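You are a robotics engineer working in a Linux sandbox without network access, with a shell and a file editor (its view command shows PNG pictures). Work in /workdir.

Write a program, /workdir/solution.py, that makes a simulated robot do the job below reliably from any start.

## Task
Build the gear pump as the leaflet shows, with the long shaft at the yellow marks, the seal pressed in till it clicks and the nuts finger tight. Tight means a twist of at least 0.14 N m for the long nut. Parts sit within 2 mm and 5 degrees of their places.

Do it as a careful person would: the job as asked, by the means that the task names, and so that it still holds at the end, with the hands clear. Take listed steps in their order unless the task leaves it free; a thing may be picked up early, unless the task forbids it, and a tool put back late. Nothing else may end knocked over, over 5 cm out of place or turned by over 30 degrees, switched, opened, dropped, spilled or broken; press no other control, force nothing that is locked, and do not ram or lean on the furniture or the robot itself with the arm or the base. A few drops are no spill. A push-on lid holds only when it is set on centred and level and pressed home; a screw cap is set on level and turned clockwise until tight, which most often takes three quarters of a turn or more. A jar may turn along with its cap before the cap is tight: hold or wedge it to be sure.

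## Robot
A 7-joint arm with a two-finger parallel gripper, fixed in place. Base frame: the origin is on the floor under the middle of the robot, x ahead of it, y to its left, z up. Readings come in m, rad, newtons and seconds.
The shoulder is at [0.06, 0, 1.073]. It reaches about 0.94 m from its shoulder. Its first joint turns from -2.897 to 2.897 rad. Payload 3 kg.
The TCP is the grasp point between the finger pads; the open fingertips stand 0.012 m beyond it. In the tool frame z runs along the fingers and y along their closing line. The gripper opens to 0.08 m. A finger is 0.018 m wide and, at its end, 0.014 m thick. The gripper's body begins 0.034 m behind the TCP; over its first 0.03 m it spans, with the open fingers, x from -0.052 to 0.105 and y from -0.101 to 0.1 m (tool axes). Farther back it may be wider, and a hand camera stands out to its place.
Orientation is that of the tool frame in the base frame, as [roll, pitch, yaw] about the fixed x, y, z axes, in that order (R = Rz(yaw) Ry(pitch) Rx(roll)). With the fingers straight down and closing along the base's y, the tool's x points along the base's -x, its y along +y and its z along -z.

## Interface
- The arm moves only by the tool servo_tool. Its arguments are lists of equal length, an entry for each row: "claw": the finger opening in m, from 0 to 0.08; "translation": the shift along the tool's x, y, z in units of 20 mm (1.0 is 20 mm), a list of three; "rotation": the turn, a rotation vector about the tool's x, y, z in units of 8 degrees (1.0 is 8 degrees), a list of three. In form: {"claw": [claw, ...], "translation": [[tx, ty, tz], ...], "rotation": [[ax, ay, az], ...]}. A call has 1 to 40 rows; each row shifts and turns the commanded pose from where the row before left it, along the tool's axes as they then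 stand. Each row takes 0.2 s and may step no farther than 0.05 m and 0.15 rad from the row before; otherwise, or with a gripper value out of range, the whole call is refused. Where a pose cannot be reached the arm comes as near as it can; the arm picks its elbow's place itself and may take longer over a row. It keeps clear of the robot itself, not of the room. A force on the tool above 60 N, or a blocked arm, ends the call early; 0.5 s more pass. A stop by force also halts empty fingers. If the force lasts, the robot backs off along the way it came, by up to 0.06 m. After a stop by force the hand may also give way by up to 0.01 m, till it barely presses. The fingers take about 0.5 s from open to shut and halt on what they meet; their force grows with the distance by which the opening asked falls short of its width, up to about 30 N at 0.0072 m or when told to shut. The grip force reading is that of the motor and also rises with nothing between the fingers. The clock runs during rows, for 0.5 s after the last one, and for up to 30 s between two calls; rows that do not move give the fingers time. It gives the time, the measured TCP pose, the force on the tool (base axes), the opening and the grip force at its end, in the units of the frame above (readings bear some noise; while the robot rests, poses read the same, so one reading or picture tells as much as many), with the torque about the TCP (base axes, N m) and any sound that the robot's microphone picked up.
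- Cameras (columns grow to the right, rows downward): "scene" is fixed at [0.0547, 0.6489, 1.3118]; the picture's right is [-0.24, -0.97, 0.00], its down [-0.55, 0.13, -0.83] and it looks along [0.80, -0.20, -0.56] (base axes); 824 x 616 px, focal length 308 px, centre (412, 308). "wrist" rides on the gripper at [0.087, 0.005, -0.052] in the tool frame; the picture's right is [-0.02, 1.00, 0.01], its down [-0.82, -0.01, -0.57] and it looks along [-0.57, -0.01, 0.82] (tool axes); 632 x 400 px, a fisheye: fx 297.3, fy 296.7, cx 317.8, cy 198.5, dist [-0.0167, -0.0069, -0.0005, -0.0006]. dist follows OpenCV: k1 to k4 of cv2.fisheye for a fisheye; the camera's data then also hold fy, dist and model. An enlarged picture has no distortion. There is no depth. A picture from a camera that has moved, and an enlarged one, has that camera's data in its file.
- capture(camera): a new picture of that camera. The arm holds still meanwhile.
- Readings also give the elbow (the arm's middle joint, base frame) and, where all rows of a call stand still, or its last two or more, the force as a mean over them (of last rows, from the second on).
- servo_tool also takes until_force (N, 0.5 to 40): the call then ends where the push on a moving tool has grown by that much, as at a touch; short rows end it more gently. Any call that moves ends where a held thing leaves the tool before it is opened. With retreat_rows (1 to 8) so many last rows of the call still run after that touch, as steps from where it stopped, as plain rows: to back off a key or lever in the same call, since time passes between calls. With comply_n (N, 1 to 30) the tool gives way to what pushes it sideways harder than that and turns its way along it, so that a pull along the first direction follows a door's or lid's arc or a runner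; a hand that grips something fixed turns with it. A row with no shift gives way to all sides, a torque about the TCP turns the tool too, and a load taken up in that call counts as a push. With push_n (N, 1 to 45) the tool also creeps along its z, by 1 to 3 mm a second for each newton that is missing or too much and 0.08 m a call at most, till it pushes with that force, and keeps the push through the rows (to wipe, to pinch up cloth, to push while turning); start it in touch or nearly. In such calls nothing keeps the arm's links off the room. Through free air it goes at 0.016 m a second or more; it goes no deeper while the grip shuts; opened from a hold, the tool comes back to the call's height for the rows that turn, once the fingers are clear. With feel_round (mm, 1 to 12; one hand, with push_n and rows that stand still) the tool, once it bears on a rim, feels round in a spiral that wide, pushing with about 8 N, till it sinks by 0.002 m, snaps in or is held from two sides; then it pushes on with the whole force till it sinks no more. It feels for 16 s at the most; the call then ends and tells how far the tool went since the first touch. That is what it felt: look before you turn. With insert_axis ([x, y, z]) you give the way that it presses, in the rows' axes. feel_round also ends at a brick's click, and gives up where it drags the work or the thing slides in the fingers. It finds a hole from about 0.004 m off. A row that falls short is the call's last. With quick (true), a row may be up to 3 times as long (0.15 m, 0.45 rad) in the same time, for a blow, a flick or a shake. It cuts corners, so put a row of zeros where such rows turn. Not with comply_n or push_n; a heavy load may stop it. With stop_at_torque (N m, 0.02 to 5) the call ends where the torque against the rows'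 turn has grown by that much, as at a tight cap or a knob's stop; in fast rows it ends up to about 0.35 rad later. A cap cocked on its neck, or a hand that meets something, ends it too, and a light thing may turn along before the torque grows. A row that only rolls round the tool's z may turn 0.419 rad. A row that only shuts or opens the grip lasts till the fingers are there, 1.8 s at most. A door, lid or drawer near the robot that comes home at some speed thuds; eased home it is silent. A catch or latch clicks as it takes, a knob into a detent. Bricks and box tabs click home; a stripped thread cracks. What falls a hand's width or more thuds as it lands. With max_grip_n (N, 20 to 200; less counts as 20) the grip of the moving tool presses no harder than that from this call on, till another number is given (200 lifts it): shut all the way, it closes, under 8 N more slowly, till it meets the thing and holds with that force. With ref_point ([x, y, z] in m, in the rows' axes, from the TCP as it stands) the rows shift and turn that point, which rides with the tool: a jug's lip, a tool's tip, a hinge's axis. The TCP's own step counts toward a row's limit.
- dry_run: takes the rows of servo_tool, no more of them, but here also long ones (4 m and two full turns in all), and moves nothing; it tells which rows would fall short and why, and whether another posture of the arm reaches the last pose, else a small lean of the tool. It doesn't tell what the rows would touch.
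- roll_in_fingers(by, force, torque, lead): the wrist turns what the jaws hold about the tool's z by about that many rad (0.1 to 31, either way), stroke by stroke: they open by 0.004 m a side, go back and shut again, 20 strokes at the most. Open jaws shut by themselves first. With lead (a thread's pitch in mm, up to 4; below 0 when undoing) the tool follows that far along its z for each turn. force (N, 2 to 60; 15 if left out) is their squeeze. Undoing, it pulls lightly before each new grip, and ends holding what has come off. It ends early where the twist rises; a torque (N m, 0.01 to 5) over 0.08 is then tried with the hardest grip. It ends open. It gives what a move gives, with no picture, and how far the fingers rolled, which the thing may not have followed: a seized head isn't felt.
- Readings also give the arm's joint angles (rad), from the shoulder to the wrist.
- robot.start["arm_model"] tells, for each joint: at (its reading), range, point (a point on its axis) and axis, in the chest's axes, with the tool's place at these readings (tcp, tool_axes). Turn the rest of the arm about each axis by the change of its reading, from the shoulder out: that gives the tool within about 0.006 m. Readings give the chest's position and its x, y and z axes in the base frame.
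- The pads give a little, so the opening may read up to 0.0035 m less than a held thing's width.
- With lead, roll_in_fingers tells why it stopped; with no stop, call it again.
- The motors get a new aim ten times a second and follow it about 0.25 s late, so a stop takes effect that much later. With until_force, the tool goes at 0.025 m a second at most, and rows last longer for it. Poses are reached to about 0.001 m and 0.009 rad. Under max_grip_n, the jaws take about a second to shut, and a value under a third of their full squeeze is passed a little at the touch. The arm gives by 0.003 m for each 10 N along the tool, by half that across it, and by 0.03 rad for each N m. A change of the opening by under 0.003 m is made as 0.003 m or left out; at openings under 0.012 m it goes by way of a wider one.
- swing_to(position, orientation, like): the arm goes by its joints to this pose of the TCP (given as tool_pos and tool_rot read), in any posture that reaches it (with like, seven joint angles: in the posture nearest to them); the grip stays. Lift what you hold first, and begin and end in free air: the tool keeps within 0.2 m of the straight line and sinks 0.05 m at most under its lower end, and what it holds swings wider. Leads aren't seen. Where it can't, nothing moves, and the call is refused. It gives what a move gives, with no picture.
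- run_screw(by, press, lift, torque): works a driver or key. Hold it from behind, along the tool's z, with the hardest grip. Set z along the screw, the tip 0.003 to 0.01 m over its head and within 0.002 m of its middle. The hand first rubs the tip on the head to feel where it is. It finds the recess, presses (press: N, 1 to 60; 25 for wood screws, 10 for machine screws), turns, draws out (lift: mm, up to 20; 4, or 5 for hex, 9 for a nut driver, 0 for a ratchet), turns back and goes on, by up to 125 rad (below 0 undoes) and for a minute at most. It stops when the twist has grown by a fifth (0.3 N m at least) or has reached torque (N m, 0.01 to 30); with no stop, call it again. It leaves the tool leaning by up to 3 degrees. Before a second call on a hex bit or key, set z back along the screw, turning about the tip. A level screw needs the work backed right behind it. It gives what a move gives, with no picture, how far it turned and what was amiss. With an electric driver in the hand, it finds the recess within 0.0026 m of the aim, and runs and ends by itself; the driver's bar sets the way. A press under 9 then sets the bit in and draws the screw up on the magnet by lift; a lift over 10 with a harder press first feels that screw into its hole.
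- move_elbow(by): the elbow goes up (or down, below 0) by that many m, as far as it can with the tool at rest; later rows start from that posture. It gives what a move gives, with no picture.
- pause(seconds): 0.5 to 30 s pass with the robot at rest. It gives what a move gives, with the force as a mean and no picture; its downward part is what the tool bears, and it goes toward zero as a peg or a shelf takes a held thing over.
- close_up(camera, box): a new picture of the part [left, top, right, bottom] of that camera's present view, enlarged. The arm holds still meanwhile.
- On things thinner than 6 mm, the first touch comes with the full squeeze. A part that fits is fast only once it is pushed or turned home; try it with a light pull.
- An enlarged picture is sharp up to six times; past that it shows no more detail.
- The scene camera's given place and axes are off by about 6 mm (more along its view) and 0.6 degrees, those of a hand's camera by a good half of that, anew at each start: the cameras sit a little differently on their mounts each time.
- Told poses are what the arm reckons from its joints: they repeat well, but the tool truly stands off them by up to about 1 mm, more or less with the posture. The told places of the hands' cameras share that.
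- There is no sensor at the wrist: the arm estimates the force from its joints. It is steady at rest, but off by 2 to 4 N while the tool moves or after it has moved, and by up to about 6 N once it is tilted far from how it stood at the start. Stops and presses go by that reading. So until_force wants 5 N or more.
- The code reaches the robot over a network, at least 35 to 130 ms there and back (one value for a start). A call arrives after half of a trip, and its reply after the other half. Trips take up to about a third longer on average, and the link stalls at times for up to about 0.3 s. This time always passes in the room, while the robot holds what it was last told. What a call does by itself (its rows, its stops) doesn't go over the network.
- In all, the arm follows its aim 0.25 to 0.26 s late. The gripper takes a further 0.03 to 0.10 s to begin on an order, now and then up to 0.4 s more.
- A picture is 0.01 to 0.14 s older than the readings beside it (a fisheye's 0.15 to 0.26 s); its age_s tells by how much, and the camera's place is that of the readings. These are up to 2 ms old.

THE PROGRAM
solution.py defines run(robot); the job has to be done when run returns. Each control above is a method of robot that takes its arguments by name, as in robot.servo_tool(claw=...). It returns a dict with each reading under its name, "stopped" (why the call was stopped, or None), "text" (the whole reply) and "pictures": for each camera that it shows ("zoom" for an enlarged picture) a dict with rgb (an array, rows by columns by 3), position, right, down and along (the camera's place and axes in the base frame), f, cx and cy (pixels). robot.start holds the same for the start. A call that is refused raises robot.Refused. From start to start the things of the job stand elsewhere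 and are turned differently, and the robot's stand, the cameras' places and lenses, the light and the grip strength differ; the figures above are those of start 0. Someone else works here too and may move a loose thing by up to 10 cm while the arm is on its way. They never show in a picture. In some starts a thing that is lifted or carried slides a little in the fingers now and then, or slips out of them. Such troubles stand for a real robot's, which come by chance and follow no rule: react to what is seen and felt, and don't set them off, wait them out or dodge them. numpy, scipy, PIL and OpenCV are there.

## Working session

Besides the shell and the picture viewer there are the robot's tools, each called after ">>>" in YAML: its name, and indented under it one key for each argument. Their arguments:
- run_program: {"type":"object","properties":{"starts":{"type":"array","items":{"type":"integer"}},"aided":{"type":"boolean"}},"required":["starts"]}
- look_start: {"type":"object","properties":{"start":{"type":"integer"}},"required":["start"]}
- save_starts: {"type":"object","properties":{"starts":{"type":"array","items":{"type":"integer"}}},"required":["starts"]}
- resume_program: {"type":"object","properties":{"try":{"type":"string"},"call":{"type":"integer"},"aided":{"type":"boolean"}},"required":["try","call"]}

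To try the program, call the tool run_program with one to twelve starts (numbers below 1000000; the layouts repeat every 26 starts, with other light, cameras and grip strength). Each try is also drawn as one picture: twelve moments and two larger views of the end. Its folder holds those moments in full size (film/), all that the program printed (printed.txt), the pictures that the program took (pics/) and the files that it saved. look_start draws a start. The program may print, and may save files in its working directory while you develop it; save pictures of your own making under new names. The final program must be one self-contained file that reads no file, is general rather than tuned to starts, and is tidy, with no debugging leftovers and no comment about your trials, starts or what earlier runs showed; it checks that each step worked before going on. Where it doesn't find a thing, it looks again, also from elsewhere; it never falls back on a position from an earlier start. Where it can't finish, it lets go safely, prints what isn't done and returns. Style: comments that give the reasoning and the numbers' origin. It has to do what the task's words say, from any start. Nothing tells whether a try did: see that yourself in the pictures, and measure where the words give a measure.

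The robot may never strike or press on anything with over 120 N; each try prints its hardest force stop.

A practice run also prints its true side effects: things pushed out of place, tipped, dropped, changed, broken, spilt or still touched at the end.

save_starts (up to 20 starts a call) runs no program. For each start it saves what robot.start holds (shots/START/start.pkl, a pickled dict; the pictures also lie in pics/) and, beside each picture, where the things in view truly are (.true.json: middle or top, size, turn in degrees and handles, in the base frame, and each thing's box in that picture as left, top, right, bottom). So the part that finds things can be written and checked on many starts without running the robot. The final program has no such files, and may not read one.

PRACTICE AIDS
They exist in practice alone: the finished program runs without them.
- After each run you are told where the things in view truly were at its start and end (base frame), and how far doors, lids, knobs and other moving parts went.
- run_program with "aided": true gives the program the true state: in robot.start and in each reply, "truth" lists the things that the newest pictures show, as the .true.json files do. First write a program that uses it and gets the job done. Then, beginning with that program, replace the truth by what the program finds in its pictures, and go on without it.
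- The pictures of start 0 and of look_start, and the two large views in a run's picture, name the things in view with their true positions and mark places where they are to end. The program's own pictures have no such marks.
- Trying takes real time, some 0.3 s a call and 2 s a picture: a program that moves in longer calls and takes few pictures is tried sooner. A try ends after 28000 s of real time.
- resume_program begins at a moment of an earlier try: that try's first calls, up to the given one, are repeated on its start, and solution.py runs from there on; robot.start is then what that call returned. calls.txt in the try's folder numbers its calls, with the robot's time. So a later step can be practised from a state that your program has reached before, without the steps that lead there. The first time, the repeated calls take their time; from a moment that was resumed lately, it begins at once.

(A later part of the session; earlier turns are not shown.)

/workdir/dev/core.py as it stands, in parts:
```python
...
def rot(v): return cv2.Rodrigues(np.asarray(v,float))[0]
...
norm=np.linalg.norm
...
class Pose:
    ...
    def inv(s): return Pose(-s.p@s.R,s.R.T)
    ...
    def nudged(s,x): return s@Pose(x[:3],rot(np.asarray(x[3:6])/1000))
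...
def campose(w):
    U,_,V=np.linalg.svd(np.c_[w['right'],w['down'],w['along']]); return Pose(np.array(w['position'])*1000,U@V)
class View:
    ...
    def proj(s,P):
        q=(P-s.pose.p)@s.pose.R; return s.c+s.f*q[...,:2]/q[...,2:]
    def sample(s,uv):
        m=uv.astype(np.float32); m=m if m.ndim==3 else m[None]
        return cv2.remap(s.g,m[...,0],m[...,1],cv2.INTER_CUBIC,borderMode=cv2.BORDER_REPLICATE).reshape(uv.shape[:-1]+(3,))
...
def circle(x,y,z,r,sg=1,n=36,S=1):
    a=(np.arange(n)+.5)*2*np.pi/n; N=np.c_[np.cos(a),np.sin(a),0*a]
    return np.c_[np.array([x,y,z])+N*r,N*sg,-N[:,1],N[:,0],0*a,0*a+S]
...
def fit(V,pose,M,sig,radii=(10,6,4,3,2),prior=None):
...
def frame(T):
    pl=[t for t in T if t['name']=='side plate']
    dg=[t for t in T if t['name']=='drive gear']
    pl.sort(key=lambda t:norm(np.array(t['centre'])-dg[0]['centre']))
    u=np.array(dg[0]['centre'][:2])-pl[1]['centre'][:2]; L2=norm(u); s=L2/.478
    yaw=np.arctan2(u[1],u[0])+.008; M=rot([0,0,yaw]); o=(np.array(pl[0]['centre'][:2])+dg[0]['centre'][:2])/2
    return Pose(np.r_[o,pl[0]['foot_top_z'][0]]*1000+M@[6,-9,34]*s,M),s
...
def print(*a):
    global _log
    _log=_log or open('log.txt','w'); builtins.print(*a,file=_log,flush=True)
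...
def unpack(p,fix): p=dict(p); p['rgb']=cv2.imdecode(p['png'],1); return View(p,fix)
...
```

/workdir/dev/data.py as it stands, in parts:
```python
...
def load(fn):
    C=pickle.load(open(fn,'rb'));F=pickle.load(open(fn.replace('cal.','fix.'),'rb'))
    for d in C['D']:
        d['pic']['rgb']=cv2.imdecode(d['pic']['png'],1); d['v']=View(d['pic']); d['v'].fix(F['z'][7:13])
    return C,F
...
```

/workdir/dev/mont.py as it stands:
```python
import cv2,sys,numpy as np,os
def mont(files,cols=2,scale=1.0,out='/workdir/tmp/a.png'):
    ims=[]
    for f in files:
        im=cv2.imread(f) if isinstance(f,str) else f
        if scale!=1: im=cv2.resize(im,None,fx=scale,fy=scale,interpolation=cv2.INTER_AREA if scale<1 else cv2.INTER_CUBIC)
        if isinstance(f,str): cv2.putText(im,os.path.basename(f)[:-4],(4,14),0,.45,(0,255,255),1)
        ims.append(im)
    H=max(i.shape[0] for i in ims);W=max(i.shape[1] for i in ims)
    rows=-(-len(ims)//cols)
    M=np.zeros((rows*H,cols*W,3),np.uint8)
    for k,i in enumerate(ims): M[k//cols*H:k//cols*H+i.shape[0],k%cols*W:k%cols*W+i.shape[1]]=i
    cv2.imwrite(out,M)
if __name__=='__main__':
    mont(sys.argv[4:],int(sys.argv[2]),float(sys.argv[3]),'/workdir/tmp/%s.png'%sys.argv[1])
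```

View /workdir/tmp/a.png

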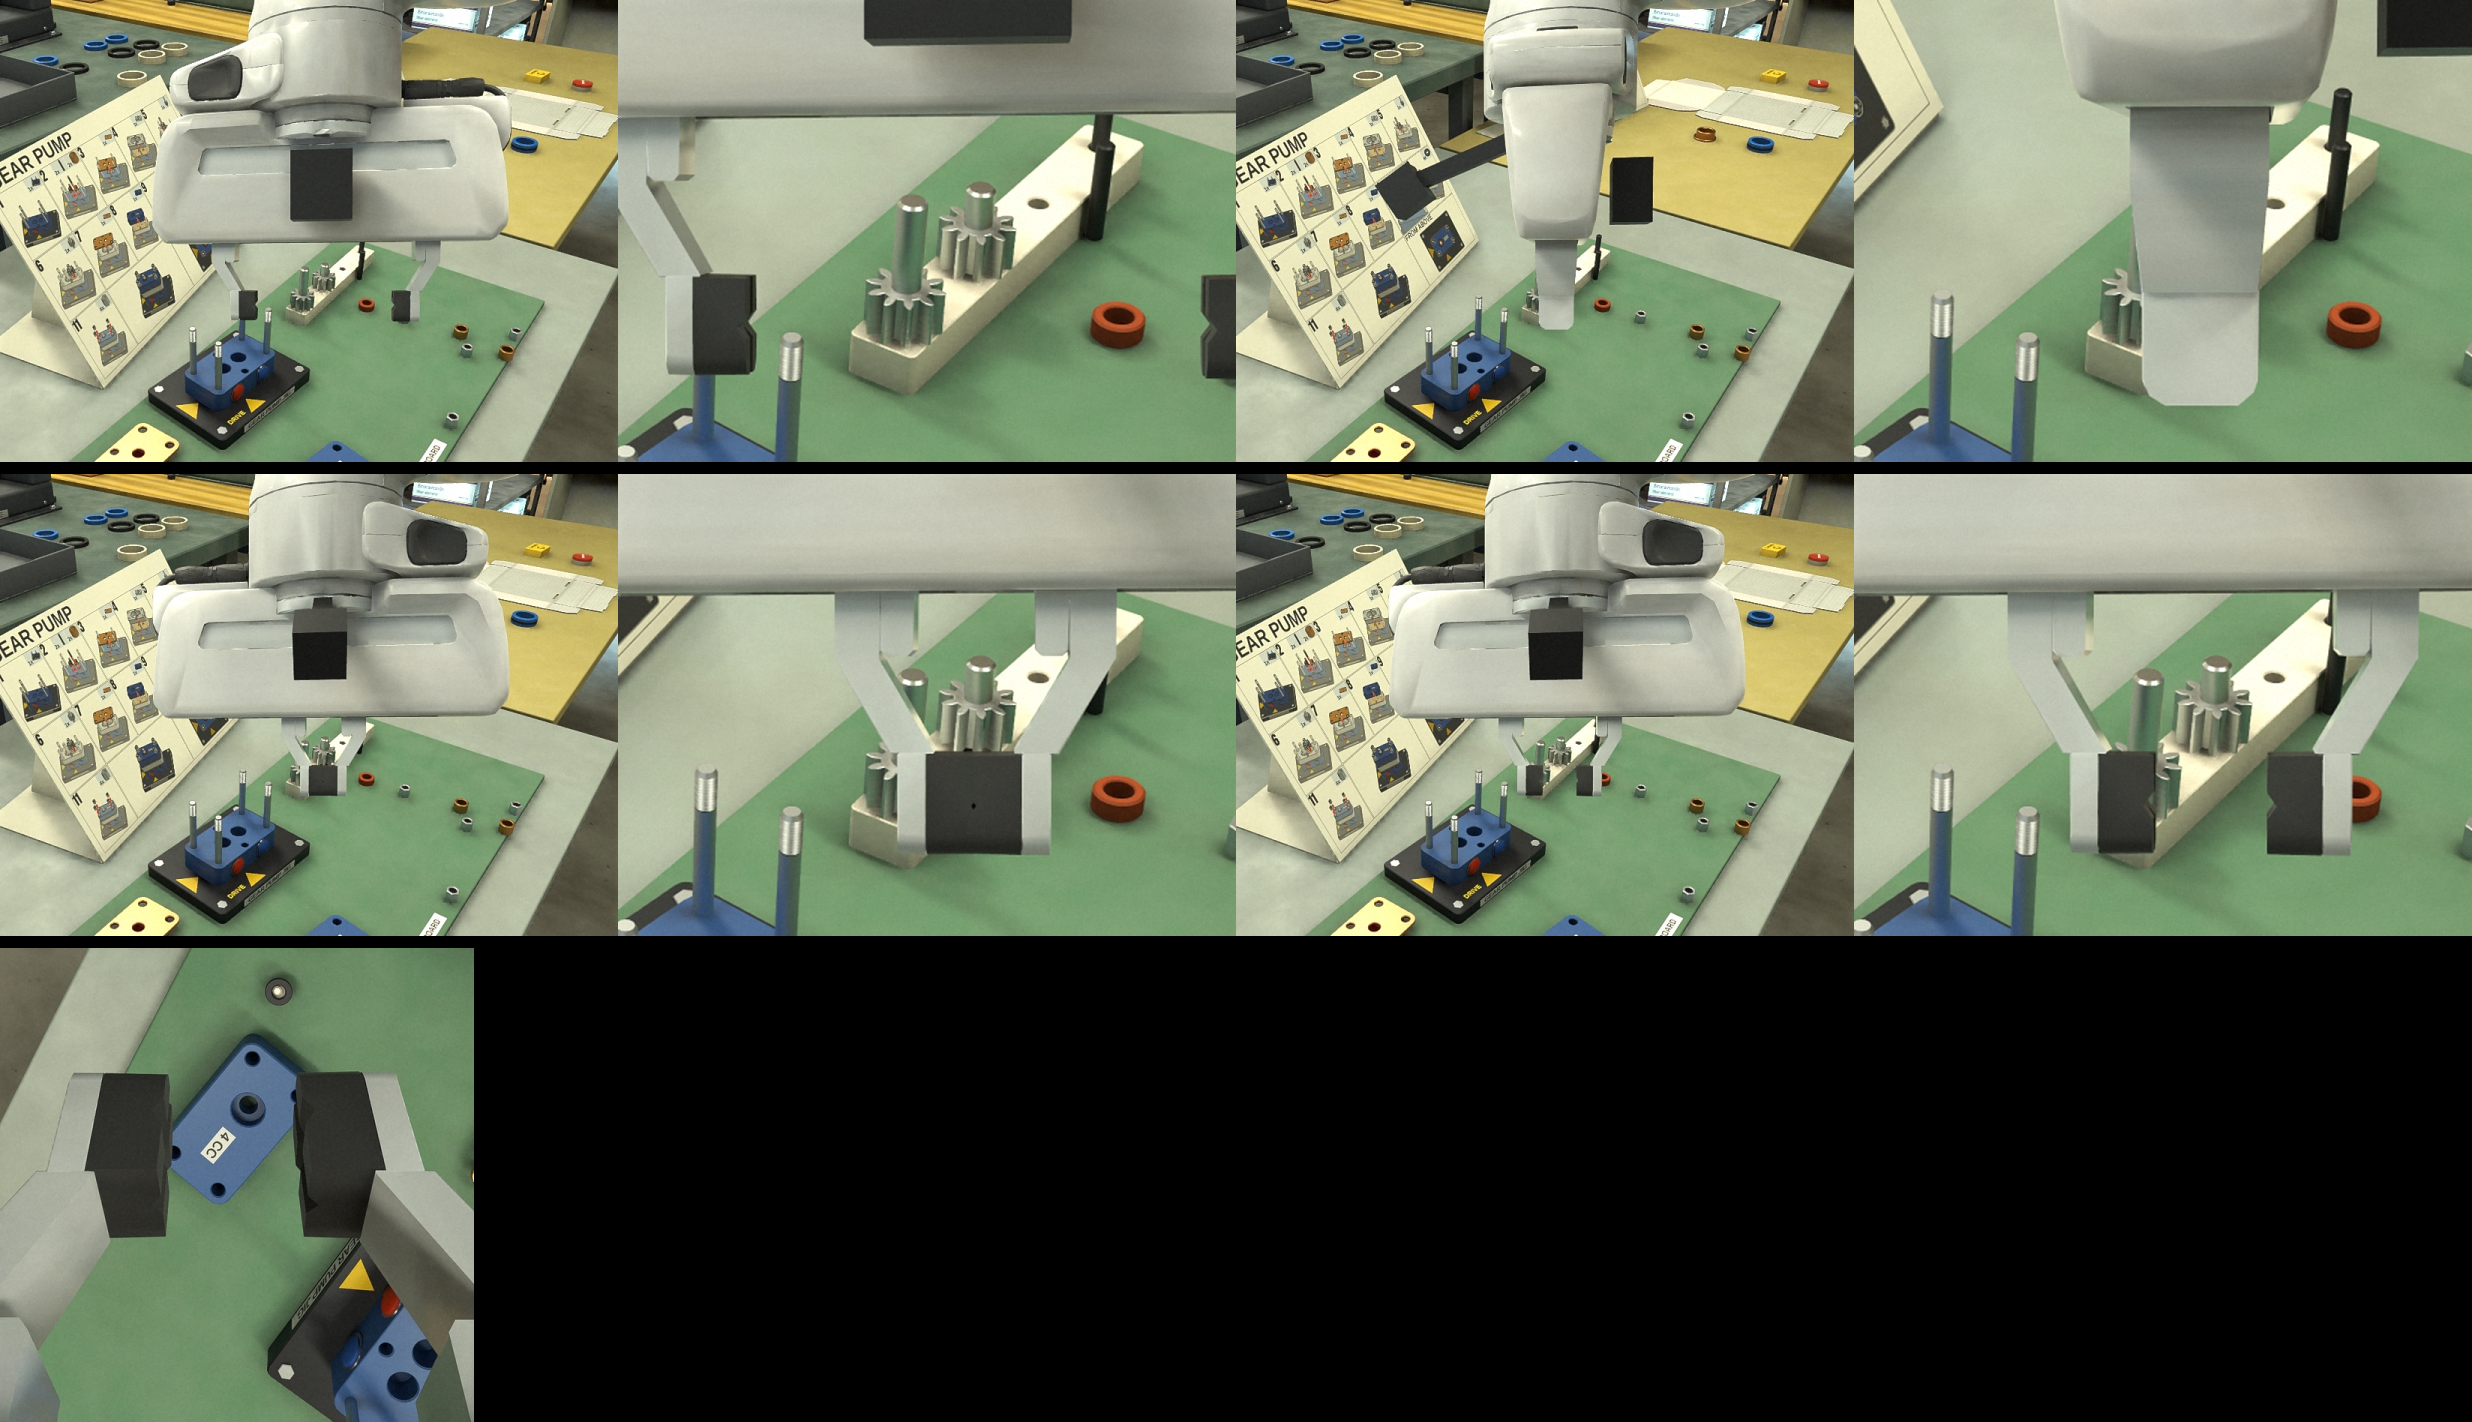

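View /workdir/tmp/b.png

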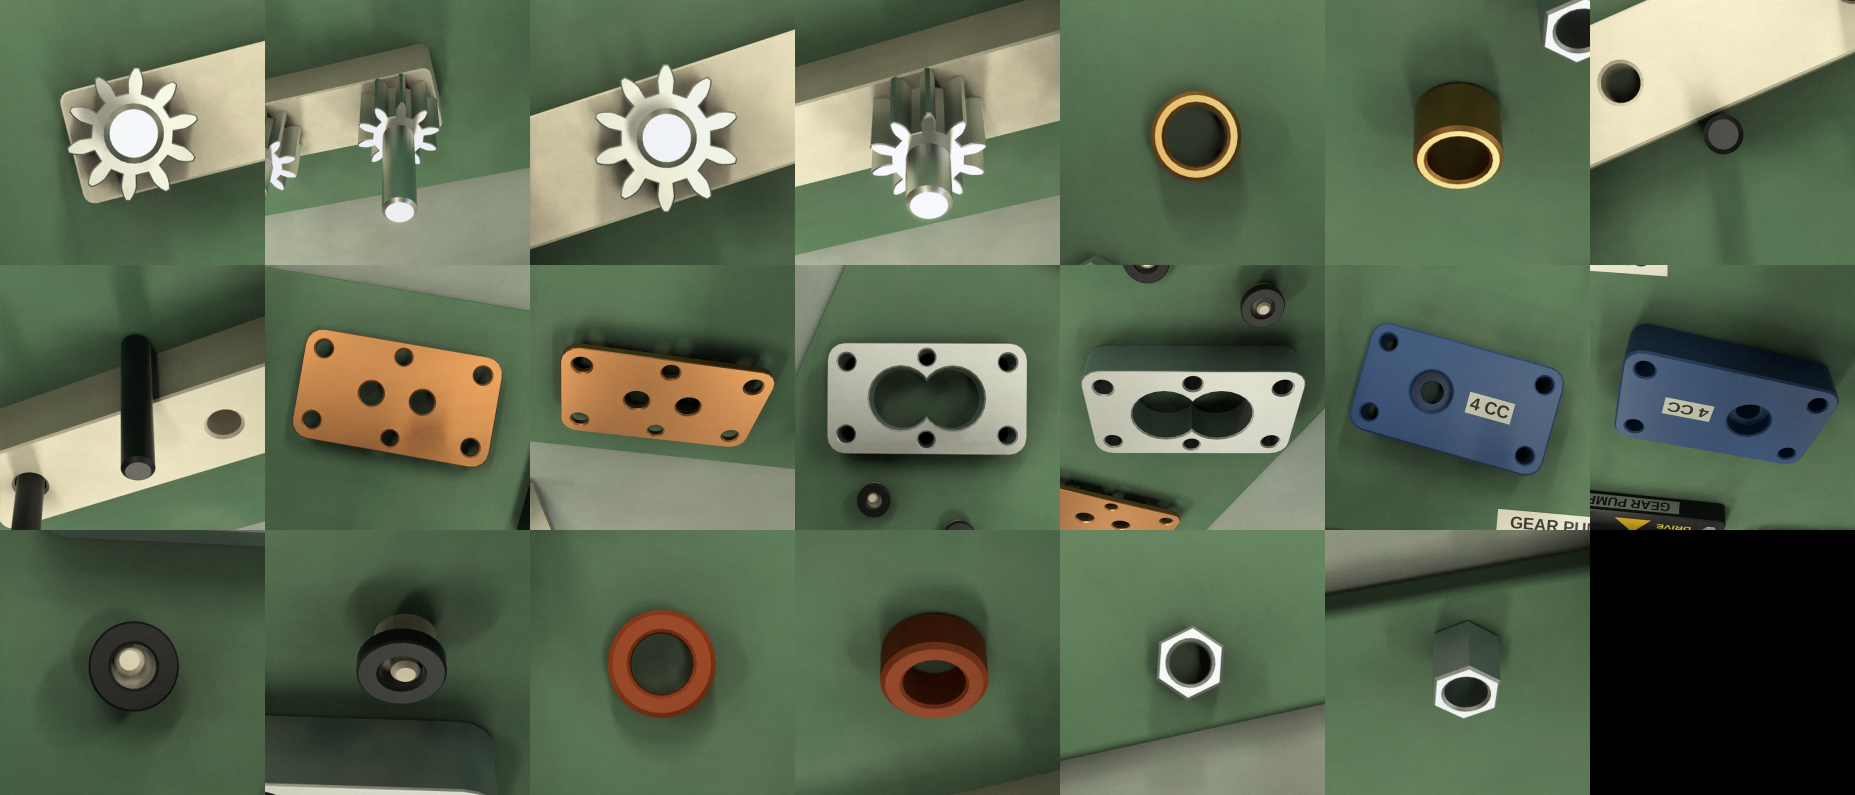

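```bash
cd /workdir && cat > tmp/m.py <<'E'
import sys; sys.path.insert(0,'dev')
from core import *; from mont import mont
from builtins import print
from scipy.signal import find_peaks
C=pickle.load(open('runs/010_start0/cal.pkl','rb'))
J=Pose().nudged(C['J'])
def studs(r): return [circle(a*42,b*19,0,r,-1) for a in(1,-1) for b in (1,-1)]
rough={'journal bush':[circle(0,0,0,8.2),circle(0,0,0,7,-1)],'dowel pin':[circle(0,0,0,3)],'idler gear':[circle(0,0,0,4.7)],'drive gear':[circle(0,0,0,4.7)],
'side plate':studs(5.2),'gear housing':studs(5.2),'pump front cover':studs(5),'thick washer':[circle(0,0,0,8.8,S=0),circle(0,0,0,5,S=0)],'shaft seal':[circle(0,0,0,10),circle(0,0,0,7.1,-1)],'long nut':[circle(0,0,0,5,-1)]}
ims=[]
def prof(v,P,c,r0,r1):
    r=np.arange(r0,r1,.02); a=np.linspace(0,2*np.pi,90)
    Q=np.stack([c[0]+r[None]*np.cos(a)[:,None],c[1]+r[None]*np.sin(a)[:,None],0*r[None]*a[:,None]+c[2]],-1)
    g=v.sample(v.proj(P@Q)); d=np.sqrt(((g[:,4:]-g[:,:-4])**2).mean(2)).mean(0); d=cv2.GaussianBlur(d[None],(0,0),2)[0]
    i=find_peaks(d,prominence=d.max()*.04)[0]; return [(round(r[k+2],2),round(float(d[k]),1)) for k in i]
for n,L in rough.items():
    V=[unpack(d,C['fix']) for d in C['D'] if d['tag']==n]; t=[t for t in C['T'] if t['name']==n][0]
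    M=np.vstack(L); P=Pose(np.r_[t['centre'][:2],t['foot_top_z'][1]]*1000,rot([0,0,np.radians(t['yaw'])]))
    P,q=fit(V,P,M,np.r_[9,9,9,.01,.01,50],(12,8,6,4,3,2))
    print(n,J.inv()@P,q,prof(V[0],P,(0,0,0),1,13))
    if len(L)==4:
        for c in ((42,19,0),(0,21.5,0),(13.5,0,0),(-13.5,0,0)): print('   ',c,prof(V[0],P,c,3,7.5 if c[1] else 19))
    h=60 if len(L)==4 else 20 if 'gear' in n else 12
    k=np.linspace(-h,h,601); U,W=np.meshgrid(k,-k)
    z={'idler gear':-17,'drive gear':-39}.get(n,0)
    im=V[0].sample(V[0].proj(P@np.stack([U,W,U*0+z],-1))).clip(0,255).astype(np.uint8)[...,::-1].copy()
    st=10 if h==60 else 2
    for g in range(-h,h+1,st):
        i=int((g+h)/2/h*600); im[i,::4]=(0,0,255); im[::4,i]=(0,0,255)
    if n in('idler gear','drive gear','side plate','gear housing','pump front cover','long nut'): ims.append(im)
mont(ims,3,1,'tmp/a.png')
E
python3 tmp/m.py | sed 's/np.float64//g'
```

```text
journal bush [ 249.63 -180.76  -30.26   -1.61    0.89 -446.46] 0.4375 [((6.22), 8.0), ((6.9), 37.9), ((8.26), 38.1), ((9.04), 7.0)]
dowel pin [  295.22   -12.87     5.59    -2.07    -1.37 -2628.03] 0.875 [((3.0), 17.2), ((3.98), 11.1), ((4.6), 2.2), ((5.14), 4.2)]
idler gear [220.64   7.1   13.27  -1.36   1.22   7.39] 0.4722222222222222 [((4.78), 34.9), ((5.92), 29.1), ((8.76), 13.3), ((12.7), 5.0)]
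drive gear [162.73   7.11  36.64  -1.36   1.22   7.31] 0.5138888888888888 [((4.78), 39.7), ((5.92), 31.8), ((7.76), 10.1), ((11.54), 5.6)]
side plate [-175.08   11.66  -29.7    -1.36    1.22   -0.13] 0.7743055555555556 [((6.5), 2.4), ((7.24), 1.7), ((12.26), 0.4)]
    (42, 19, 0) [((4.42), 5.4), ((5.34), 17.0)]
    (0, 21.5, 0) [((4.22), 7.3), ((5.04), 14.3)]
    (13.5, 0, 0) [((6.24), 7.2), ((7.14), 12.8)]
    (-13.5, 0, 0) [((6.26), 6.4), ((7.14), 12.0)]
gear housing [-325.15 -121.36  -21.96   -1.09    1.48  414.06] 0.7326388888888888 [((1.84), 0.3), ((2.5), 0.3), ((3.46), 0.3), ((4.94), 0.3), ((6.7), 0.3), ((9.94), 0.6), ((11.06), 0.9), ((11.24), 0.9), ((12.4), 0.9)]
    (42, 19, 0) [((5.3), 14.0)]
    (0, 21.5, 0) [((4.2), 11.9), ((5.02), 13.1)]
    (13.5, 0, 0) [((13.7), 1.1), ((16.32), 5.3), ((17.2), 10.0)]
    (-13.5, 0, 0) [((14.2), 1.4), ((16.42), 6.4), ((17.28), 7.8)]
pump front cover [ -84.35 -165.62  -19.89   -1.48    1.08 -188.7 ] 0.6041666666666666 [((1.9), 1.0), ((2.72), 1.2), ((4.26), 0.7), ((6.0), 2.3), ((7.16), 1.4), ((7.96), 1.6), ((8.48), 1.3), ((9.36), 1.4), ((10.52), 1.7), ((11.68), 2.0)]
    (42, 19, 0) [((4.04), 2.8), ((5.0), 6.9)]
    (0, 21.5, 0) [((3.76), 0.3), ((4.2), 0.3), ((5.1), 0.3), ((6.22), 0.6), ((7.0), 0.7), ((7.24), 0.7)]
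    (13.5, 0, 0) [((4.18), 4.4), ((5.22), 3.2), ((6.08), 4.2), ((7.76), 3.5), ((8.46), 2.8), ((9.62), 1.8), ((13.12), 0.9), ((13.88), 0.9), ((16.5), 1.7)]
    (-13.5, 0, 0) [((4.6), 0.8), ((5.62), 2.4), ((6.58), 3.2), ((10.04), 1.5), ((11.4), 4.0)]
thick washer [-328.75 -183.65  -29.74    1.61    2.18 2957.43] 0.5277777777777778 [((1.62), 5.1), ((3.4), 6.7), ((4.3), 8.0), ((4.58), 8.5), ((4.94), 3.6), ((8.8), 9.2)]
shaft seal [  233.51   -53.82   -32.4     -2.05    -1.5  -2720.15] 0.5069444444444444 [((6.3), 13.9), ((6.94), 8.2), ((9.76), 7.9), ((10.72), 10.4)]
long nut [   85.57  -232.37   -28.06    -2.03    -1.63 -2810.21] 1.0 [((4.3), 18.3), ((4.94), 43.3), ((6.08), 20.7), ((6.56), 14.2)]
```

View /workdir/tmp/a.png

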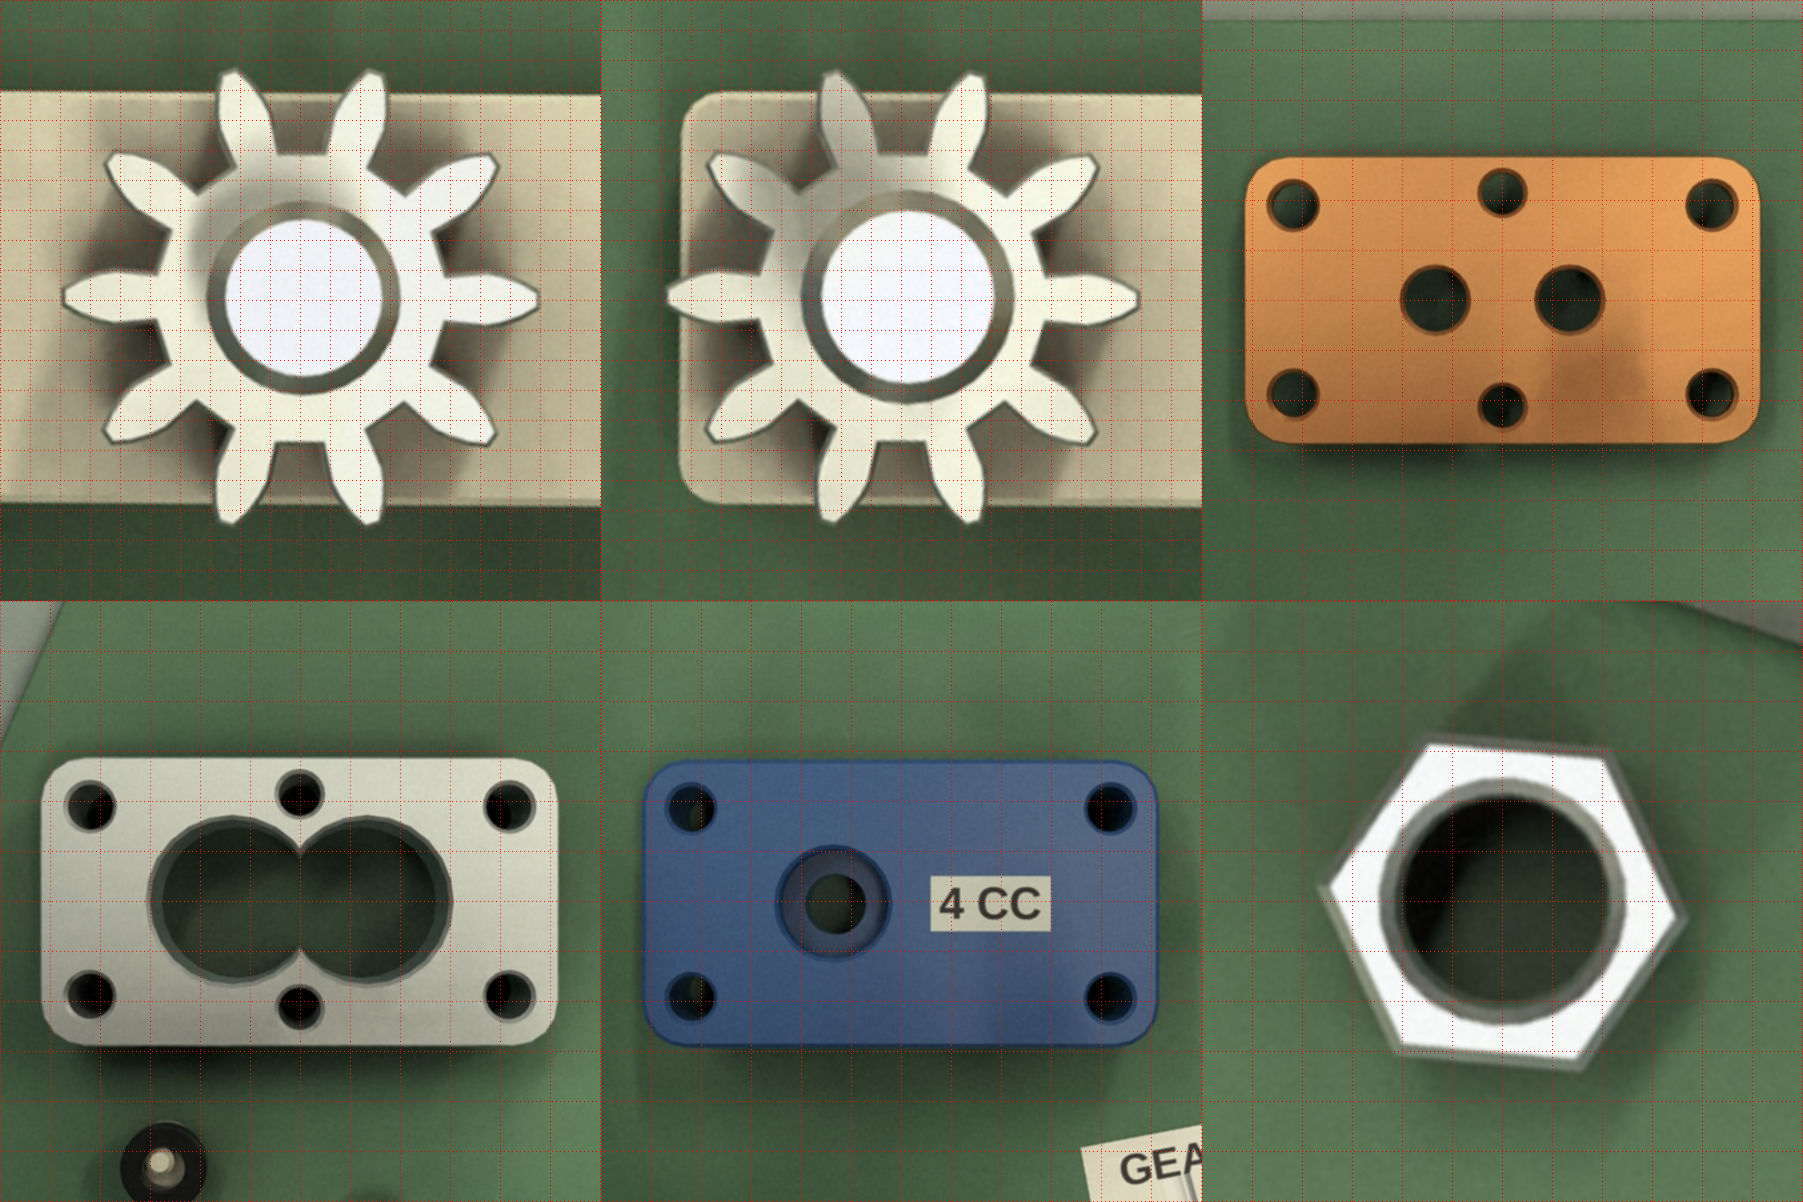

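```bash
cd /workdir && cat > src/10_geometry.py <<'E'
import itertools

import cv2
import numpy as np
from numpy.linalg import norm
from scipy.optimize import least_squares
from scipy.spatial.transform import Rotation

# ------------------------------------------------------------------ geometry

X, Y, Z = np.eye(3)


def rot(vector):
    return cv2.Rodrigues(np.asarray(vector, float))[0]


def rotvec(R):
    return Rotation.from_matrix(R).as_rotvec()


def unit(v):
    return v / np.maximum(norm(v, axis=-1, keepdims=True), 1e-12)


def heading(v):
    return np.arctan2(v[1], v[0])


def angle(a, b):
    return np.arctan2(norm(np.cross(a, b)), a @ b)


def wrap(a, period=2 * np.pi):
    return (a + period / 2) % period - period / 2


def aligning(a, b):
    """The shortest turn that takes direction a to direction b."""
    return rot(unit(np.cross(a, b)) * angle(a, b))


def down(yaw, pitch=0.0, roll=0.0):
    """Tool axes: fingers down, the camera's side toward yaw, then leant about the tool's y and x."""
    return rot(Z * yaw) @ rot(X * np.pi) @ rot(Y * pitch) @ rot(X * roll)


def grid(*axes):
    return np.stack(np.meshgrid(*axes, indexing="ij"), -1).reshape(-1, len(axes)).astype(float)


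def span(low, high, step):
    return np.linspace(low, high, int(np.ceil((high - low) / step)) + 1)


class Pose:
    """A rigid placement; `pose @ points` and `pose @ pose` apply it, `pose + shift` moves it."""

    def __init__(self, p=(0, 0, 0), R=np.eye(3)):
        self.p, self.R = np.array(p, float), np.array(R, float)

    def __matmul__(self, other):
        if isinstance(other, Pose):
            return Pose(self @ other.p, self.R @ other.R)
        return self.p + np.asarray(other, float) @ self.R.T

    def __add__(self, shift):
        return Pose(self.p + shift, self.R)

    @property
    def axis(self):
        return self.R[:, 2]

    def inv(self):
        return Pose(-self.p @ self.R, self.R.T)

    def turned(self, vector):
        """Turned about its own axes."""
        return Pose(self.p, self.R @ rot(vector))

    def nudged(self, x):
        """Moved in its own axes by x[:3] mm and x[3:6] mrad (units of like effect, for fitting)."""
        return self @ Pose(x[:3], rot(np.asarray(x[3:6]) / 1000))

    def twist(self):
        return np.r_[self.p, rotvec(self.R) * 1000]

E
cat > src/20_shapes.py <<'E'

# ------------------------------------------------------------------ the kit
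# Dimensions were measured on rectified close-ups of the kit at its largest size. A kit is scaled as
# a whole, and the scale is measured on the jig. A part's frame has its origin in the part's middle.
#
# An outline is an array with a row for each sample of an edge: its point, its tangent, two normals
# that both must face the camera for it to show, and, for the flank of a cylinder, a signed radius
# (the point is then on the axis).

STUDS = [(u, v) for v in (19, -19) for u in (-42, 42)]
BORES = [(-13.5, 0), (13.5, 0)]  # the first is the one that both yellow marks point at
DOWEL_HOLES = [(0, 21.5), (0, -21.5)]
STUD_TOP, MAT, TABLE = 62.5, -42.0, -50.0  # heights over the rear cover's face
MARKS = np.array([[(-26.2, -54.1), (-0.8, -54.1), (-13.5, -34.8)], [(-75.1, -16.2), (-75.1, 16.2), (-54.8, 0)]])
MARK_HEIGHT = -25.7


def edge(points, tangents, first=Z, second=None, radius=0.0):
    columns = np.broadcast_arrays(points, tangents, first, first if second is None else second)
    return np.c_[np.hstack(columns), np.full(len(points), radius)]


def spokes(n, phase=0.5):
    a = (np.arange(n) + phase) * 2 * np.pi / n
    return np.c_[np.cos(a), np.sin(a), np.zeros(n)]


def circle(centre, r, n=24):
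    return edge(centre + spokes(n) * r, np.cross(Z, spokes(n)))


def hole(centre, r, chamfer, n=24):
    out = spokes(n, 0)
    throat = edge(centre + out * r - Z * chamfer, np.cross(Z, out), Z, unit(Z - out))
    return np.r_[circle(centre, r + chamfer, n), throat]


def rod_end(z, r, chamfer, n=24):
    out = spokes(2 * n, 0.25)
    shoulder = out * r + Z * (z - chamfer), np.cross(Z, out)
    return np.r_[circle(Z * z, r - chamfer, n), edge(*shoulder, unit(Z + out))[::2], edge(*shoulder, out)[1::2]]


def flanks(r, low, high, n):
    return np.vstack([edge(np.linspace(low, high, n)[:, None] * Z, Z, radius=side * r) for side in (1, -1)])


def polygon(corners, z, n, margin=0.2, lean=0.0):
    """The straight sides of a level polygon; lean turns the face that they bound outward."""
    corners = np.c_[np.asarray(corners)[:, :2], np.full(len(corners), z)]
    sides = []
    for a, b in zip(corners, np.roll(corners, -1, 0)):
        out = unit(np.cross(b - a, Z))
        out *= np.sign(out @ (a - corners.mean(0)))
        points = a + np.linspace(margin, 1 - margin, n)[:, None] * (b - a)
        sides.append(edge(points, unit(b - a), Z * np.cos(lean) + out * np.sin(lean)))
    return np.vstack(sides)


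def rectangle(u, v):
    return np.array([(u, v), (-u, v), (-u, -v), (u, -v)])


def both_ends(*outlines):
    top = np.vstack(outlines)
    return np.r_[top, top * np.r_[np.tile([1, 1, -1], 4), 1]]


def ring_outline(height, outer, outer_chamfer, inner, inner_chamfer):
    ends = both_ends(rod_end(height / 2, outer, outer_chamfer, 32), hole(Z * height / 2, inner, inner_chamfer, 32))
    return np.r_[ends, flanks(outer, -height / 3, height / 3, int(height / 2))]


def nut_outline():
    corner = spokes(6, 0)
    ribs = [edge(corner * 7.5 + Z * z, Z, corner) for z in span(-5, 5, 2)]
    ends = both_ends(hole(Z * 7, 4.3, 0.65), polygon(corner * 7.0, 7, 5),
                     polygon(corner * 7.5, 6.55, 3, lean=np.pi / 4), polygon(corner * 7.5, 6.55, 4, lean=np.pi / 2))
    return np.vstack([ends] + ribs)


def slab_outline(height, *holes):
    z = height / 2
    holes = [hole(np.r_[at, z], r, 0.8, 16 if r < 10 else 32) for places, r in ((STUDS, 4.5),) + holes for at in places]
    return np.vstack(holes + [polygon(rectangle(51.45, 28.5), z, 14),
                              polygon(rectangle(52, 29), 0.6 - z, 8, lean=np.pi / 2)])


def housing_outline():
    rims = [hole(np.r_[at, 10], 16.4, 0.8, 40) for at in BORES]
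    eight = [rim[rim[:, 0] * np.sign(at[0]) > 2] for rim, at in zip(rims, BORES)]
    return np.vstack([slab_outline(20, (DOWEL_HOLES, 4.2))] + eight)


def cover_outline():
    label = polygon(rectangle(12, 5.5) + (18, 0), 11, 5)
    return np.r_[slab_outline(22, (BORES[:1], 10.9)), label]


def gear_outline(height):
    foot, face = -height / 2, 36.7 - height / 2
    flank = np.array([(9.6, 1.5, face), (11.8, 1.72, face), (13.2, 1.65, face), (14.4, 1.2, face), (15.6, 0.55, face)])
    half = edge((flank[1:] + flank[:-1]) / 2, unit(np.diff(flank, axis=0)))
    tooth = np.r_[half, half * np.r_[np.tile([1, -1, 1], 4), 1]]
    teeth = [edge(tooth[:, :3] @ R.T, tooth[:, 3:6] @ R.T) for R in (rot(Z * k * np.pi / 5) for k in range(10))]
    return np.vstack(teeth + [rod_end(-foot, 6, 1.2, 32), flanks(6, face + 3, -foot - 3, 10)])


def jig_outline():
    parts = [circle(np.r_[at, 0], 9.9, 48) for at in BORES] + [circle(np.r_[at, 0], 4.85) for at in DOWEL_HOLES]
    parts += [circle(np.r_[at, STUD_TOP], 3.0) for at in STUDS]
    parts += [polygon(spokes(6, 0)[:, :2] * 5.5 + at, -24.65, 3) for at in rectangle(69, 49)]  # bolt heads
    return np.vstack(parts + [polygon(mark, MARK_HEIGHT, 12) for mark in MARKS])


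def scaled(outline, scale):
    return outline * np.r_[[scale] * 3, [1] * 9, scale]


OUTLINES = {
    "bush": ring_outline(13.5, 9, 0.75, 6.2, 0.7),
    "dowel": np.r_[both_ends(rod_end(24, 4, 1)), flanks(4, -21, 21, 16)],
    "side plate": slab_outline(4, (DOWEL_HOLES, 4.2), (BORES, 6.3)),
    "housing": housing_outline(),
    "drive gear": gear_outline(76),
    "idler gear": gear_outline(53.6),
    "cover": cover_outline(),
    "seal": ring_outline(10, 10.75, 1.0, 6.3, 0.65),
    "washer": ring_outline(4, 9, 0.35, 4.4, 0.55),
    "nut": nut_outline(),
}

E
cat > src/30_vision.py <<'E'

# ------------------------------------------------------------------ vision

DIRECTIONS = 8  # edge directions told apart, 22.5 degrees each


def camera_pose(picture):
    u, _, vt = np.linalg.svd(np.c_[picture["right"], picture["down"], picture["along"]])
    return Pose(np.array(picture["position"]) * 1000, u @ vt)


def showing(outline, eye):
    """The points and tangents of an outline that show from eye, given in the outline's frame."""
    points, tangents, radius = outline[:, :3], outline[:, 3:6], outline[:, 12:]
    sight = unit(eye - points)
    across = np.cross(tangents, sight)
    # A face within 12 degrees of edge-on is too narrow for its two edges to be told apart.
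    facing = np.minimum((outline[:, 6:9] * sight).sum(1), (outline[:, 9:12] * sight).sum(1))
    shows = np.where(radius[:, 0] == 0, facing, norm(across, axis=1)) > 0.2
    return (points + unit(across) * radius)[shows], tangents[shows]


class View:
    """An enlarged picture: these have no distortion, so a pinhole describes them."""

    def __init__(self, picture, correction):
        self.rgb = picture["rgb"]
        self.told = camera_pose(picture)
        self.pose = self.told.nudged(correction)
        self.f = picture["f"]
        self.centre = np.array([picture["cx"], picture["cy"]]) - 0.5
        self.size = np.array(self.rgb.shape[1::-1])
        self.smooth = cv2.GaussianBlur(self.rgb.astype(np.float32), (0, 0), 0.8)
        self.pyramid = []

    def project(self, points):
        q = (points - self.pose.p) @ self.pose.R
        return self.centre + self.f * q[..., :2] / np.maximum(q[..., 2:], 1)

    def rays(self, pixels):
        return np.c_[(pixels - self.centre) / self.f, np.ones(len(pixels))] @ self.pose.R.T

    def inside(self, pixels, margin=4):
        return ((pixels > margin) & (pixels < self.size - 1 - margin)).all(-1)

    def colours(self, pixels):
        at = pixels.astype(np.float32).reshape(-1, pixels.shape[-2], 2)
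        found = cv2.remap(self.smooth, at, None, cv2.INTER_CUBIC, borderMode=cv2.BORDER_REPLICATE)
        return found.reshape(pixels.shape[:-1] + (3,))

    def edge_map(self, level):
        """For each direction, how surely (0 to 255) such an edge runs within about 2**level pixels."""
        if not self.pyramid:
            gx, gy = (cv2.Sobel(self.smooth, -1, dx, 1 - dx, scale=0.25) for dx in (1, 0))
            xx, xy, yy = (cv2.transform(a * b, np.full((1, 3), 1 / 3)) for a, b in ((gx, gx), (gx, gy), (gy, gy)))
            faint = 16 + 6 * np.median((xx + yy)[::4, ::4])  # most pixels are blank, so their median is the grain
            layers = []
            for a in np.arange(DIRECTIONS) * 2 * np.pi / DIRECTIONS:
                match = (np.cos(a) * (yy - xx) - 2 * np.sin(a) * xy).clip(0) / (xx + yy + faint)
                layers.append((255 * match ** 2).astype(np.uint8))
            for _ in range(7):
                self.pyramid.append(np.array([cv2.GaussianBlur(m, (3, 3), 0) for m in layers]))
                layers = [cv2.dilate(m, np.ones((3, 3)))[::2, ::2] for m in layers]
        return self.pyramid[level]

    def agreement(self, pixels, directions, tolerance):
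        """The share of an outline (last axis) that lies within about tolerance pixels of a like edge."""
        level = int(np.clip(np.round(np.log2(max(tolerance, 1))), 0, 6))
        edges = self.edge_map(level)
        at = (pixels / 2 ** level + 0.5).astype(np.int32).clip(0, np.array(edges.shape[:0:-1]) - 1)
        return (edges[directions, at[..., 1], at[..., 0]] * self.inside(pixels)).mean(-1) / 255

    def trace(self, pose, points, tangents):
        """Where the points of a placed outline fall, and which way its edges run there."""
        pixels = self.project(pose @ points)
        return pixels, unit(self.project(pose @ (points + tangents * 0.05)) - pixels)

    def nearest_edges(self, pixels, normals, reach):
        """How far along each normal the nearest edge lies, in pixels; NaN where there is none."""
        steps = np.arange(-reach - 1.5, reach + 1.6, 0.5)
        profile = self.colours(pixels[:, None] + normals[:, None] * steps[:, None])
        slope = np.sqrt(((profile[:, 2:] - profile[:, :-2]) ** 2).mean(2))
        before, here, after = slope[:, :-2], slope[:, 1:-1], slope[:, 2:]
        peaks = (here >= before) & (here > after) & (here > 2) & self.inside(pixels)[:, None]
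        offsets = steps[2:-2] + 0.25 * (before - after) / np.minimum(before - 2 * here + after, -1e-6)
        best = np.arange(len(pixels)), (peaks * np.sqrt(here) * np.exp(-(steps[2:-2] / reach) ** 2)).argmax(1)
        return np.where(peaks[best], offsets[best], np.nan)


def direction_bins(along):
    return np.round(np.arctan2(along[:, 1], along[:, 0]) / np.pi * DIRECTIONS).astype(int) % DIRECTIONS


def visible(views, pose, outline):
    return [(view, *showing(outline, pose.inv() @ view.pose.p)) for view in views]


def match(views, pose, outline, tolerance=1):
    """How well (0 to 1) the outline at this pose fits the view in which it fits worst."""
    shares = []
    for view, points, tangents in visible(views, pose, outline):
        pixels, along = view.trace(pose, points, tangents)
        shares.append(view.agreement(pixels, direction_bins(along), tolerance) if len(points) else 0.0)
    return min(shares)


def search(views, pose, outline, spread, samples):
    """The best pose in a cloud that shrinks round its best members (the cross-entropy method)."""
    random = np.random.default_rng(0)
    cloud = random.normal(size=(samples, 6)) * spread
    centre = np.zeros(6)
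    for _ in range(12):
        turns = Rotation.from_rotvec(cloud[:, 3:] / 1000).as_matrix()
        score, blur = -0.002 * ((cloud / spread) ** 2).sum(1), 0
        for view, points, tangents in visible(views, pose.nudged(centre), outline):
            if len(points):
                some = random.permutation(len(points))[:120]
                along = view.trace(pose.nudged(centre), points[some], tangents[some])[1]
                pixels = view.project(pose @ (points[some] @ turns.transpose(0, 2, 1) + cloud[:, None, :3]))
                scatter = pixels[:50].std(0).mean()
                score += view.agreement(pixels, direction_bins(along), scatter / 4) / len(views)
                blur = max(blur, scatter)
        best = cloud[np.argsort(-score)[:max(20, samples // 40)]]
        centre = best[0]
        if blur < 1.5:
            break
        steps = random.normal(size=(samples, len(best))) @ (best - best.mean(0)) / np.sqrt(len(best))
        cloud = best[random.integers(len(best) // 2, size=samples)] + 0.7 * steps
        cloud[0] = centre
    return pose.nudged(centre)


def polish(views, pose, outline, prior, spread):
    """Gauss-Newton on the distances to the nearest edges, with Cauchy weights against stray ones."""
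    for reach in (3, 3, 2, 2, 1.5, 1.5):
        rows, errors = [np.diag(1 / spread)], [-(prior.inv() @ pose).twist() / spread]
        for view, points, tangents in visible(views, pose, outline):
            if len(points):
                pixels, along = view.trace(pose, points, tangents)
                normals = along[:, ::-1] * (1, -1)
                offsets = view.nearest_edges(pixels, normals, reach)
                slopes = [((view.project(pose.nudged(d * 0.01) @ points) - pixels) * normals).sum(1) for d in np.eye(6)]
                found = np.isfinite(offsets)
                weights = 1 / np.hypot(1, offsets[found] * 3 / reach)
                rows.append(np.array(slopes).T[found] * 100 * weights[:, None])
                errors.append(offsets[found] * weights)
        pose = pose.nudged(np.linalg.lstsq(np.vstack(rows), np.concatenate(errors), rcond=None)[0])
    return pose


def fit(views, guess, outline, spread, samples=1200):
    """The outline's pose and its match; spread is the guess's uncertainty, in mm and mrad in its own axes."""
    spread = np.array(spread, float)
    pose = polish(views, search(views, guess, outline, spread, samples), outline, guess, spread)
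    return pose, match(views, pose, outline)

E
cat > dev/lib.py <<'E'
import glob,pickle,time,sys,base64
for _f in sorted(glob.glob('/workdir/src/[1-9]*.py')): exec(compile(open(_f).read(),_f,'exec'))
from mont import mont
np.set_printoptions(precision=2,suppress=True,linewidth=200)
Pose.__repr__=lambda s:str(s.twist())
def unpack(p,fix):
    p=dict(p)
    if 'rgb' not in p: p['rgb']=cv2.imdecode(p['png'],1)
    return View(p,fix)
def draw(v,items,k=1,crop=None):
    im=cv2.resize(np.ascontiguousarray(v.rgb[...,::-1]),None,fx=k,fy=k,interpolation=cv2.INTER_CUBIC); U=[]
    for pose,M in items:
        P,T=showing(M,pose.inv()@v.pose.p)
        for u in v.proj(pose@P) if 0 else v.project(pose@P):
            U.append((u+.5)*k-.5); cv2.circle(im,tuple(int(a) for a in (U[-1]*16).clip(-9999,99999)),9,(255,0,255),-1,cv2.LINE_AA,4)
    if crop and U:
        U=np.array(U); c=(U.max(0)+U.min(0))/2; h=np.ptp(U,axis=0).max()*.65; z=crop/2/h
        im=cv2.warpAffine(im,np.array([[z,0,crop/2-z*c[0]],[0,z,crop/2-z*c[1]]]),(crop,crop),flags=cv2.INTER_AREA)
    return im
NAMES={'journal bush':'bush','dowel pin':'dowel','gear housing':'housing','pump front cover':'cover','thick washer':'washer','shaft seal':'seal','long nut':'nut','side plate':'side plate','drive gear':'drive gear','idler gear':'idler gear'}
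E
cat > tmp/m.py <<'E'
import sys; sys.path.insert(0,'dev')
from lib import *
C=pickle.load(open('runs/010_start0/cal.pkl','rb'))
J=Pose().nudged(C['J']); ims=[]; rng=np.random.default_rng(1)
for n,k in NAMES.items():
    V=[unpack(d,C['fix']) for d in C['D'] if d['tag']==n]; t=[t for t in C['T'] if t['name']==n][0]
    M=OUTLINES[k]; P0=Pose(np.array(t['centre'])*1000,rot([0,0,np.radians(t['yaw'])]))
    sp=np.r_[2,2,3,40,40,60]
    for i in range(3):
        t0=time.time(); P,q=fit(V,P0.nudged(rng.normal(size=6)*sp*(i>0)),M,sp)
        print(n,J.inv()@P.p,P.axis*1000,[round(match([v],P,M),2) for v in V],round(time.time()-t0,2))
        if i==0: ims+=[draw(v,[(P,M)],2,380) for v in V]
mont(ims,5,1,'tmp/a.png')
E
python3 tmp/m.py | sed 's/np.float64//g'
```

```text
journal bush [ 249.69 -180.74  -35.48] [ -5.75  19.36 999.8 ] [(0.77), (0.45)] 0.17
journal bush [ 249.75 -180.76  -35.47] [-10.03  28.24 999.55] [(0.76), (0.44)] 0.11
journal bush [ 249.72 -180.75  -35.47] [ -7.82  25.75 999.64] [(0.76), (0.45)] 0.11
dowel pin [295.19 -12.88 -18.42] [  -0.72   -0.95 1000.  ] [(0.76), (0.74)] 0.1
dowel pin [295.19 -12.88 -18.41] [  -0.98   -1.08 1000.  ] [(0.75), (0.74)] 0.09
dowel pin [295.19 -12.88 -18.42] [  -0.83   -0.94 1000.  ] [(0.76), (0.75)] 0.08
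gear housing [-325.25 -121.48  -31.94] [  -1.78   -1.42 1000.  ] [(0.82), (0.87)] 0.13
gear housing [-325.25 -121.48  -31.94] [  -1.76   -1.43 1000.  ] [(0.82), (0.87)] 0.1
gear housing [-325.25 -121.48  -31.94] [  -1.73   -1.44 1000.  ] [(0.82), (0.87)] 0.1
pump front cover [ -84.57 -166.03  -30.76] [  -1.06    0.97 1000.  ] [(0.7), (0.69)] 0.13
pump front cover [ -84.57 -166.04  -30.76] [  -0.9     1.04 1000.  ] [(0.7), (0.69)] 0.1
pump front cover [ -84.57 -166.04  -30.76] [  -0.92    0.99 1000.  ] [(0.7), (0.69)] 0.1
thick washer [-328.76 -183.82  -31.66] [ 21.4   -8.93 999.73] [(0.54), (0.4)] 0.15
thick washer [-328.79 -183.83  -31.66] [ 29.43 -11.28 999.5 ] [(0.57), (0.37)] 0.12
thick washer [-328.75 -183.82  -31.65] [ 18.16  -6.86 999.81] [(0.54), (0.41)] 0.14
shaft seal [233.5  -53.78 -37.41] [ -7.36  -3.4  999.97] [(0.7), (0.69)] 0.16
shaft seal [233.5  -53.78 -37.41] [ -7.83  -2.77 999.97] [(0.7), (0.68)] 0.14
shaft seal [233.51 -53.78 -37.41] [ -9.47  -3.86 999.95] [(0.7), (0.68)] 0.13
long nut [  85.58 -232.37  -35.09] [  -0.96    1.36 1000.  ] [(0.85), (0.74)] 0.13
long nut [  85.57 -232.37  -35.08] [   0.05    0.71 1000.  ] [(0.85), (0.74)] 0.08
long nut [  85.59 -232.37  -35.09] [ -2.92   2.98 999.99] [(0.85), (0.74)] 0.11
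side plate [-175.11   11.7   -31.79] [  -1.97   -1.41 1000.  ] [(0.82), (0.82)] 0.13
side plate [-175.11   11.7   -31.79] [  -1.94   -1.32 1000.  ] [(0.82), (0.82)] 0.09
side plate [-175.11   11.7   -31.79] [  -2.06   -1.45 1000.  ] [(0.82), (0.82)] 0.08
drive gear [162.7    7.07  -1.67] [   2.05    1.13 1000.  ] [(0.84), (0.7)] 0.11
drive gear [162.7    7.06  -1.69] [   2.39    1.25 1000.  ] [(0.83), (0.72)] 0.12
drive gear [162.69   7.06  -1.7 ] [   2.61    1.12 1000.  ] [(0.83), (0.72)] 0.12
idler gear [220.64   7.19 -13.86] [  -0.04    0.04 1000.  ] [(0.89), (0.76)] 0.13
idler gear [220.64   7.19 -13.86] [  -0.09    0.07 1000.  ] [(0.89), (0.76)] 0.1
idler gear [220.63   7.18 -13.86] [   0.03   -0.05 1000.  ] [(0.89), (0.76)] 0.12
```

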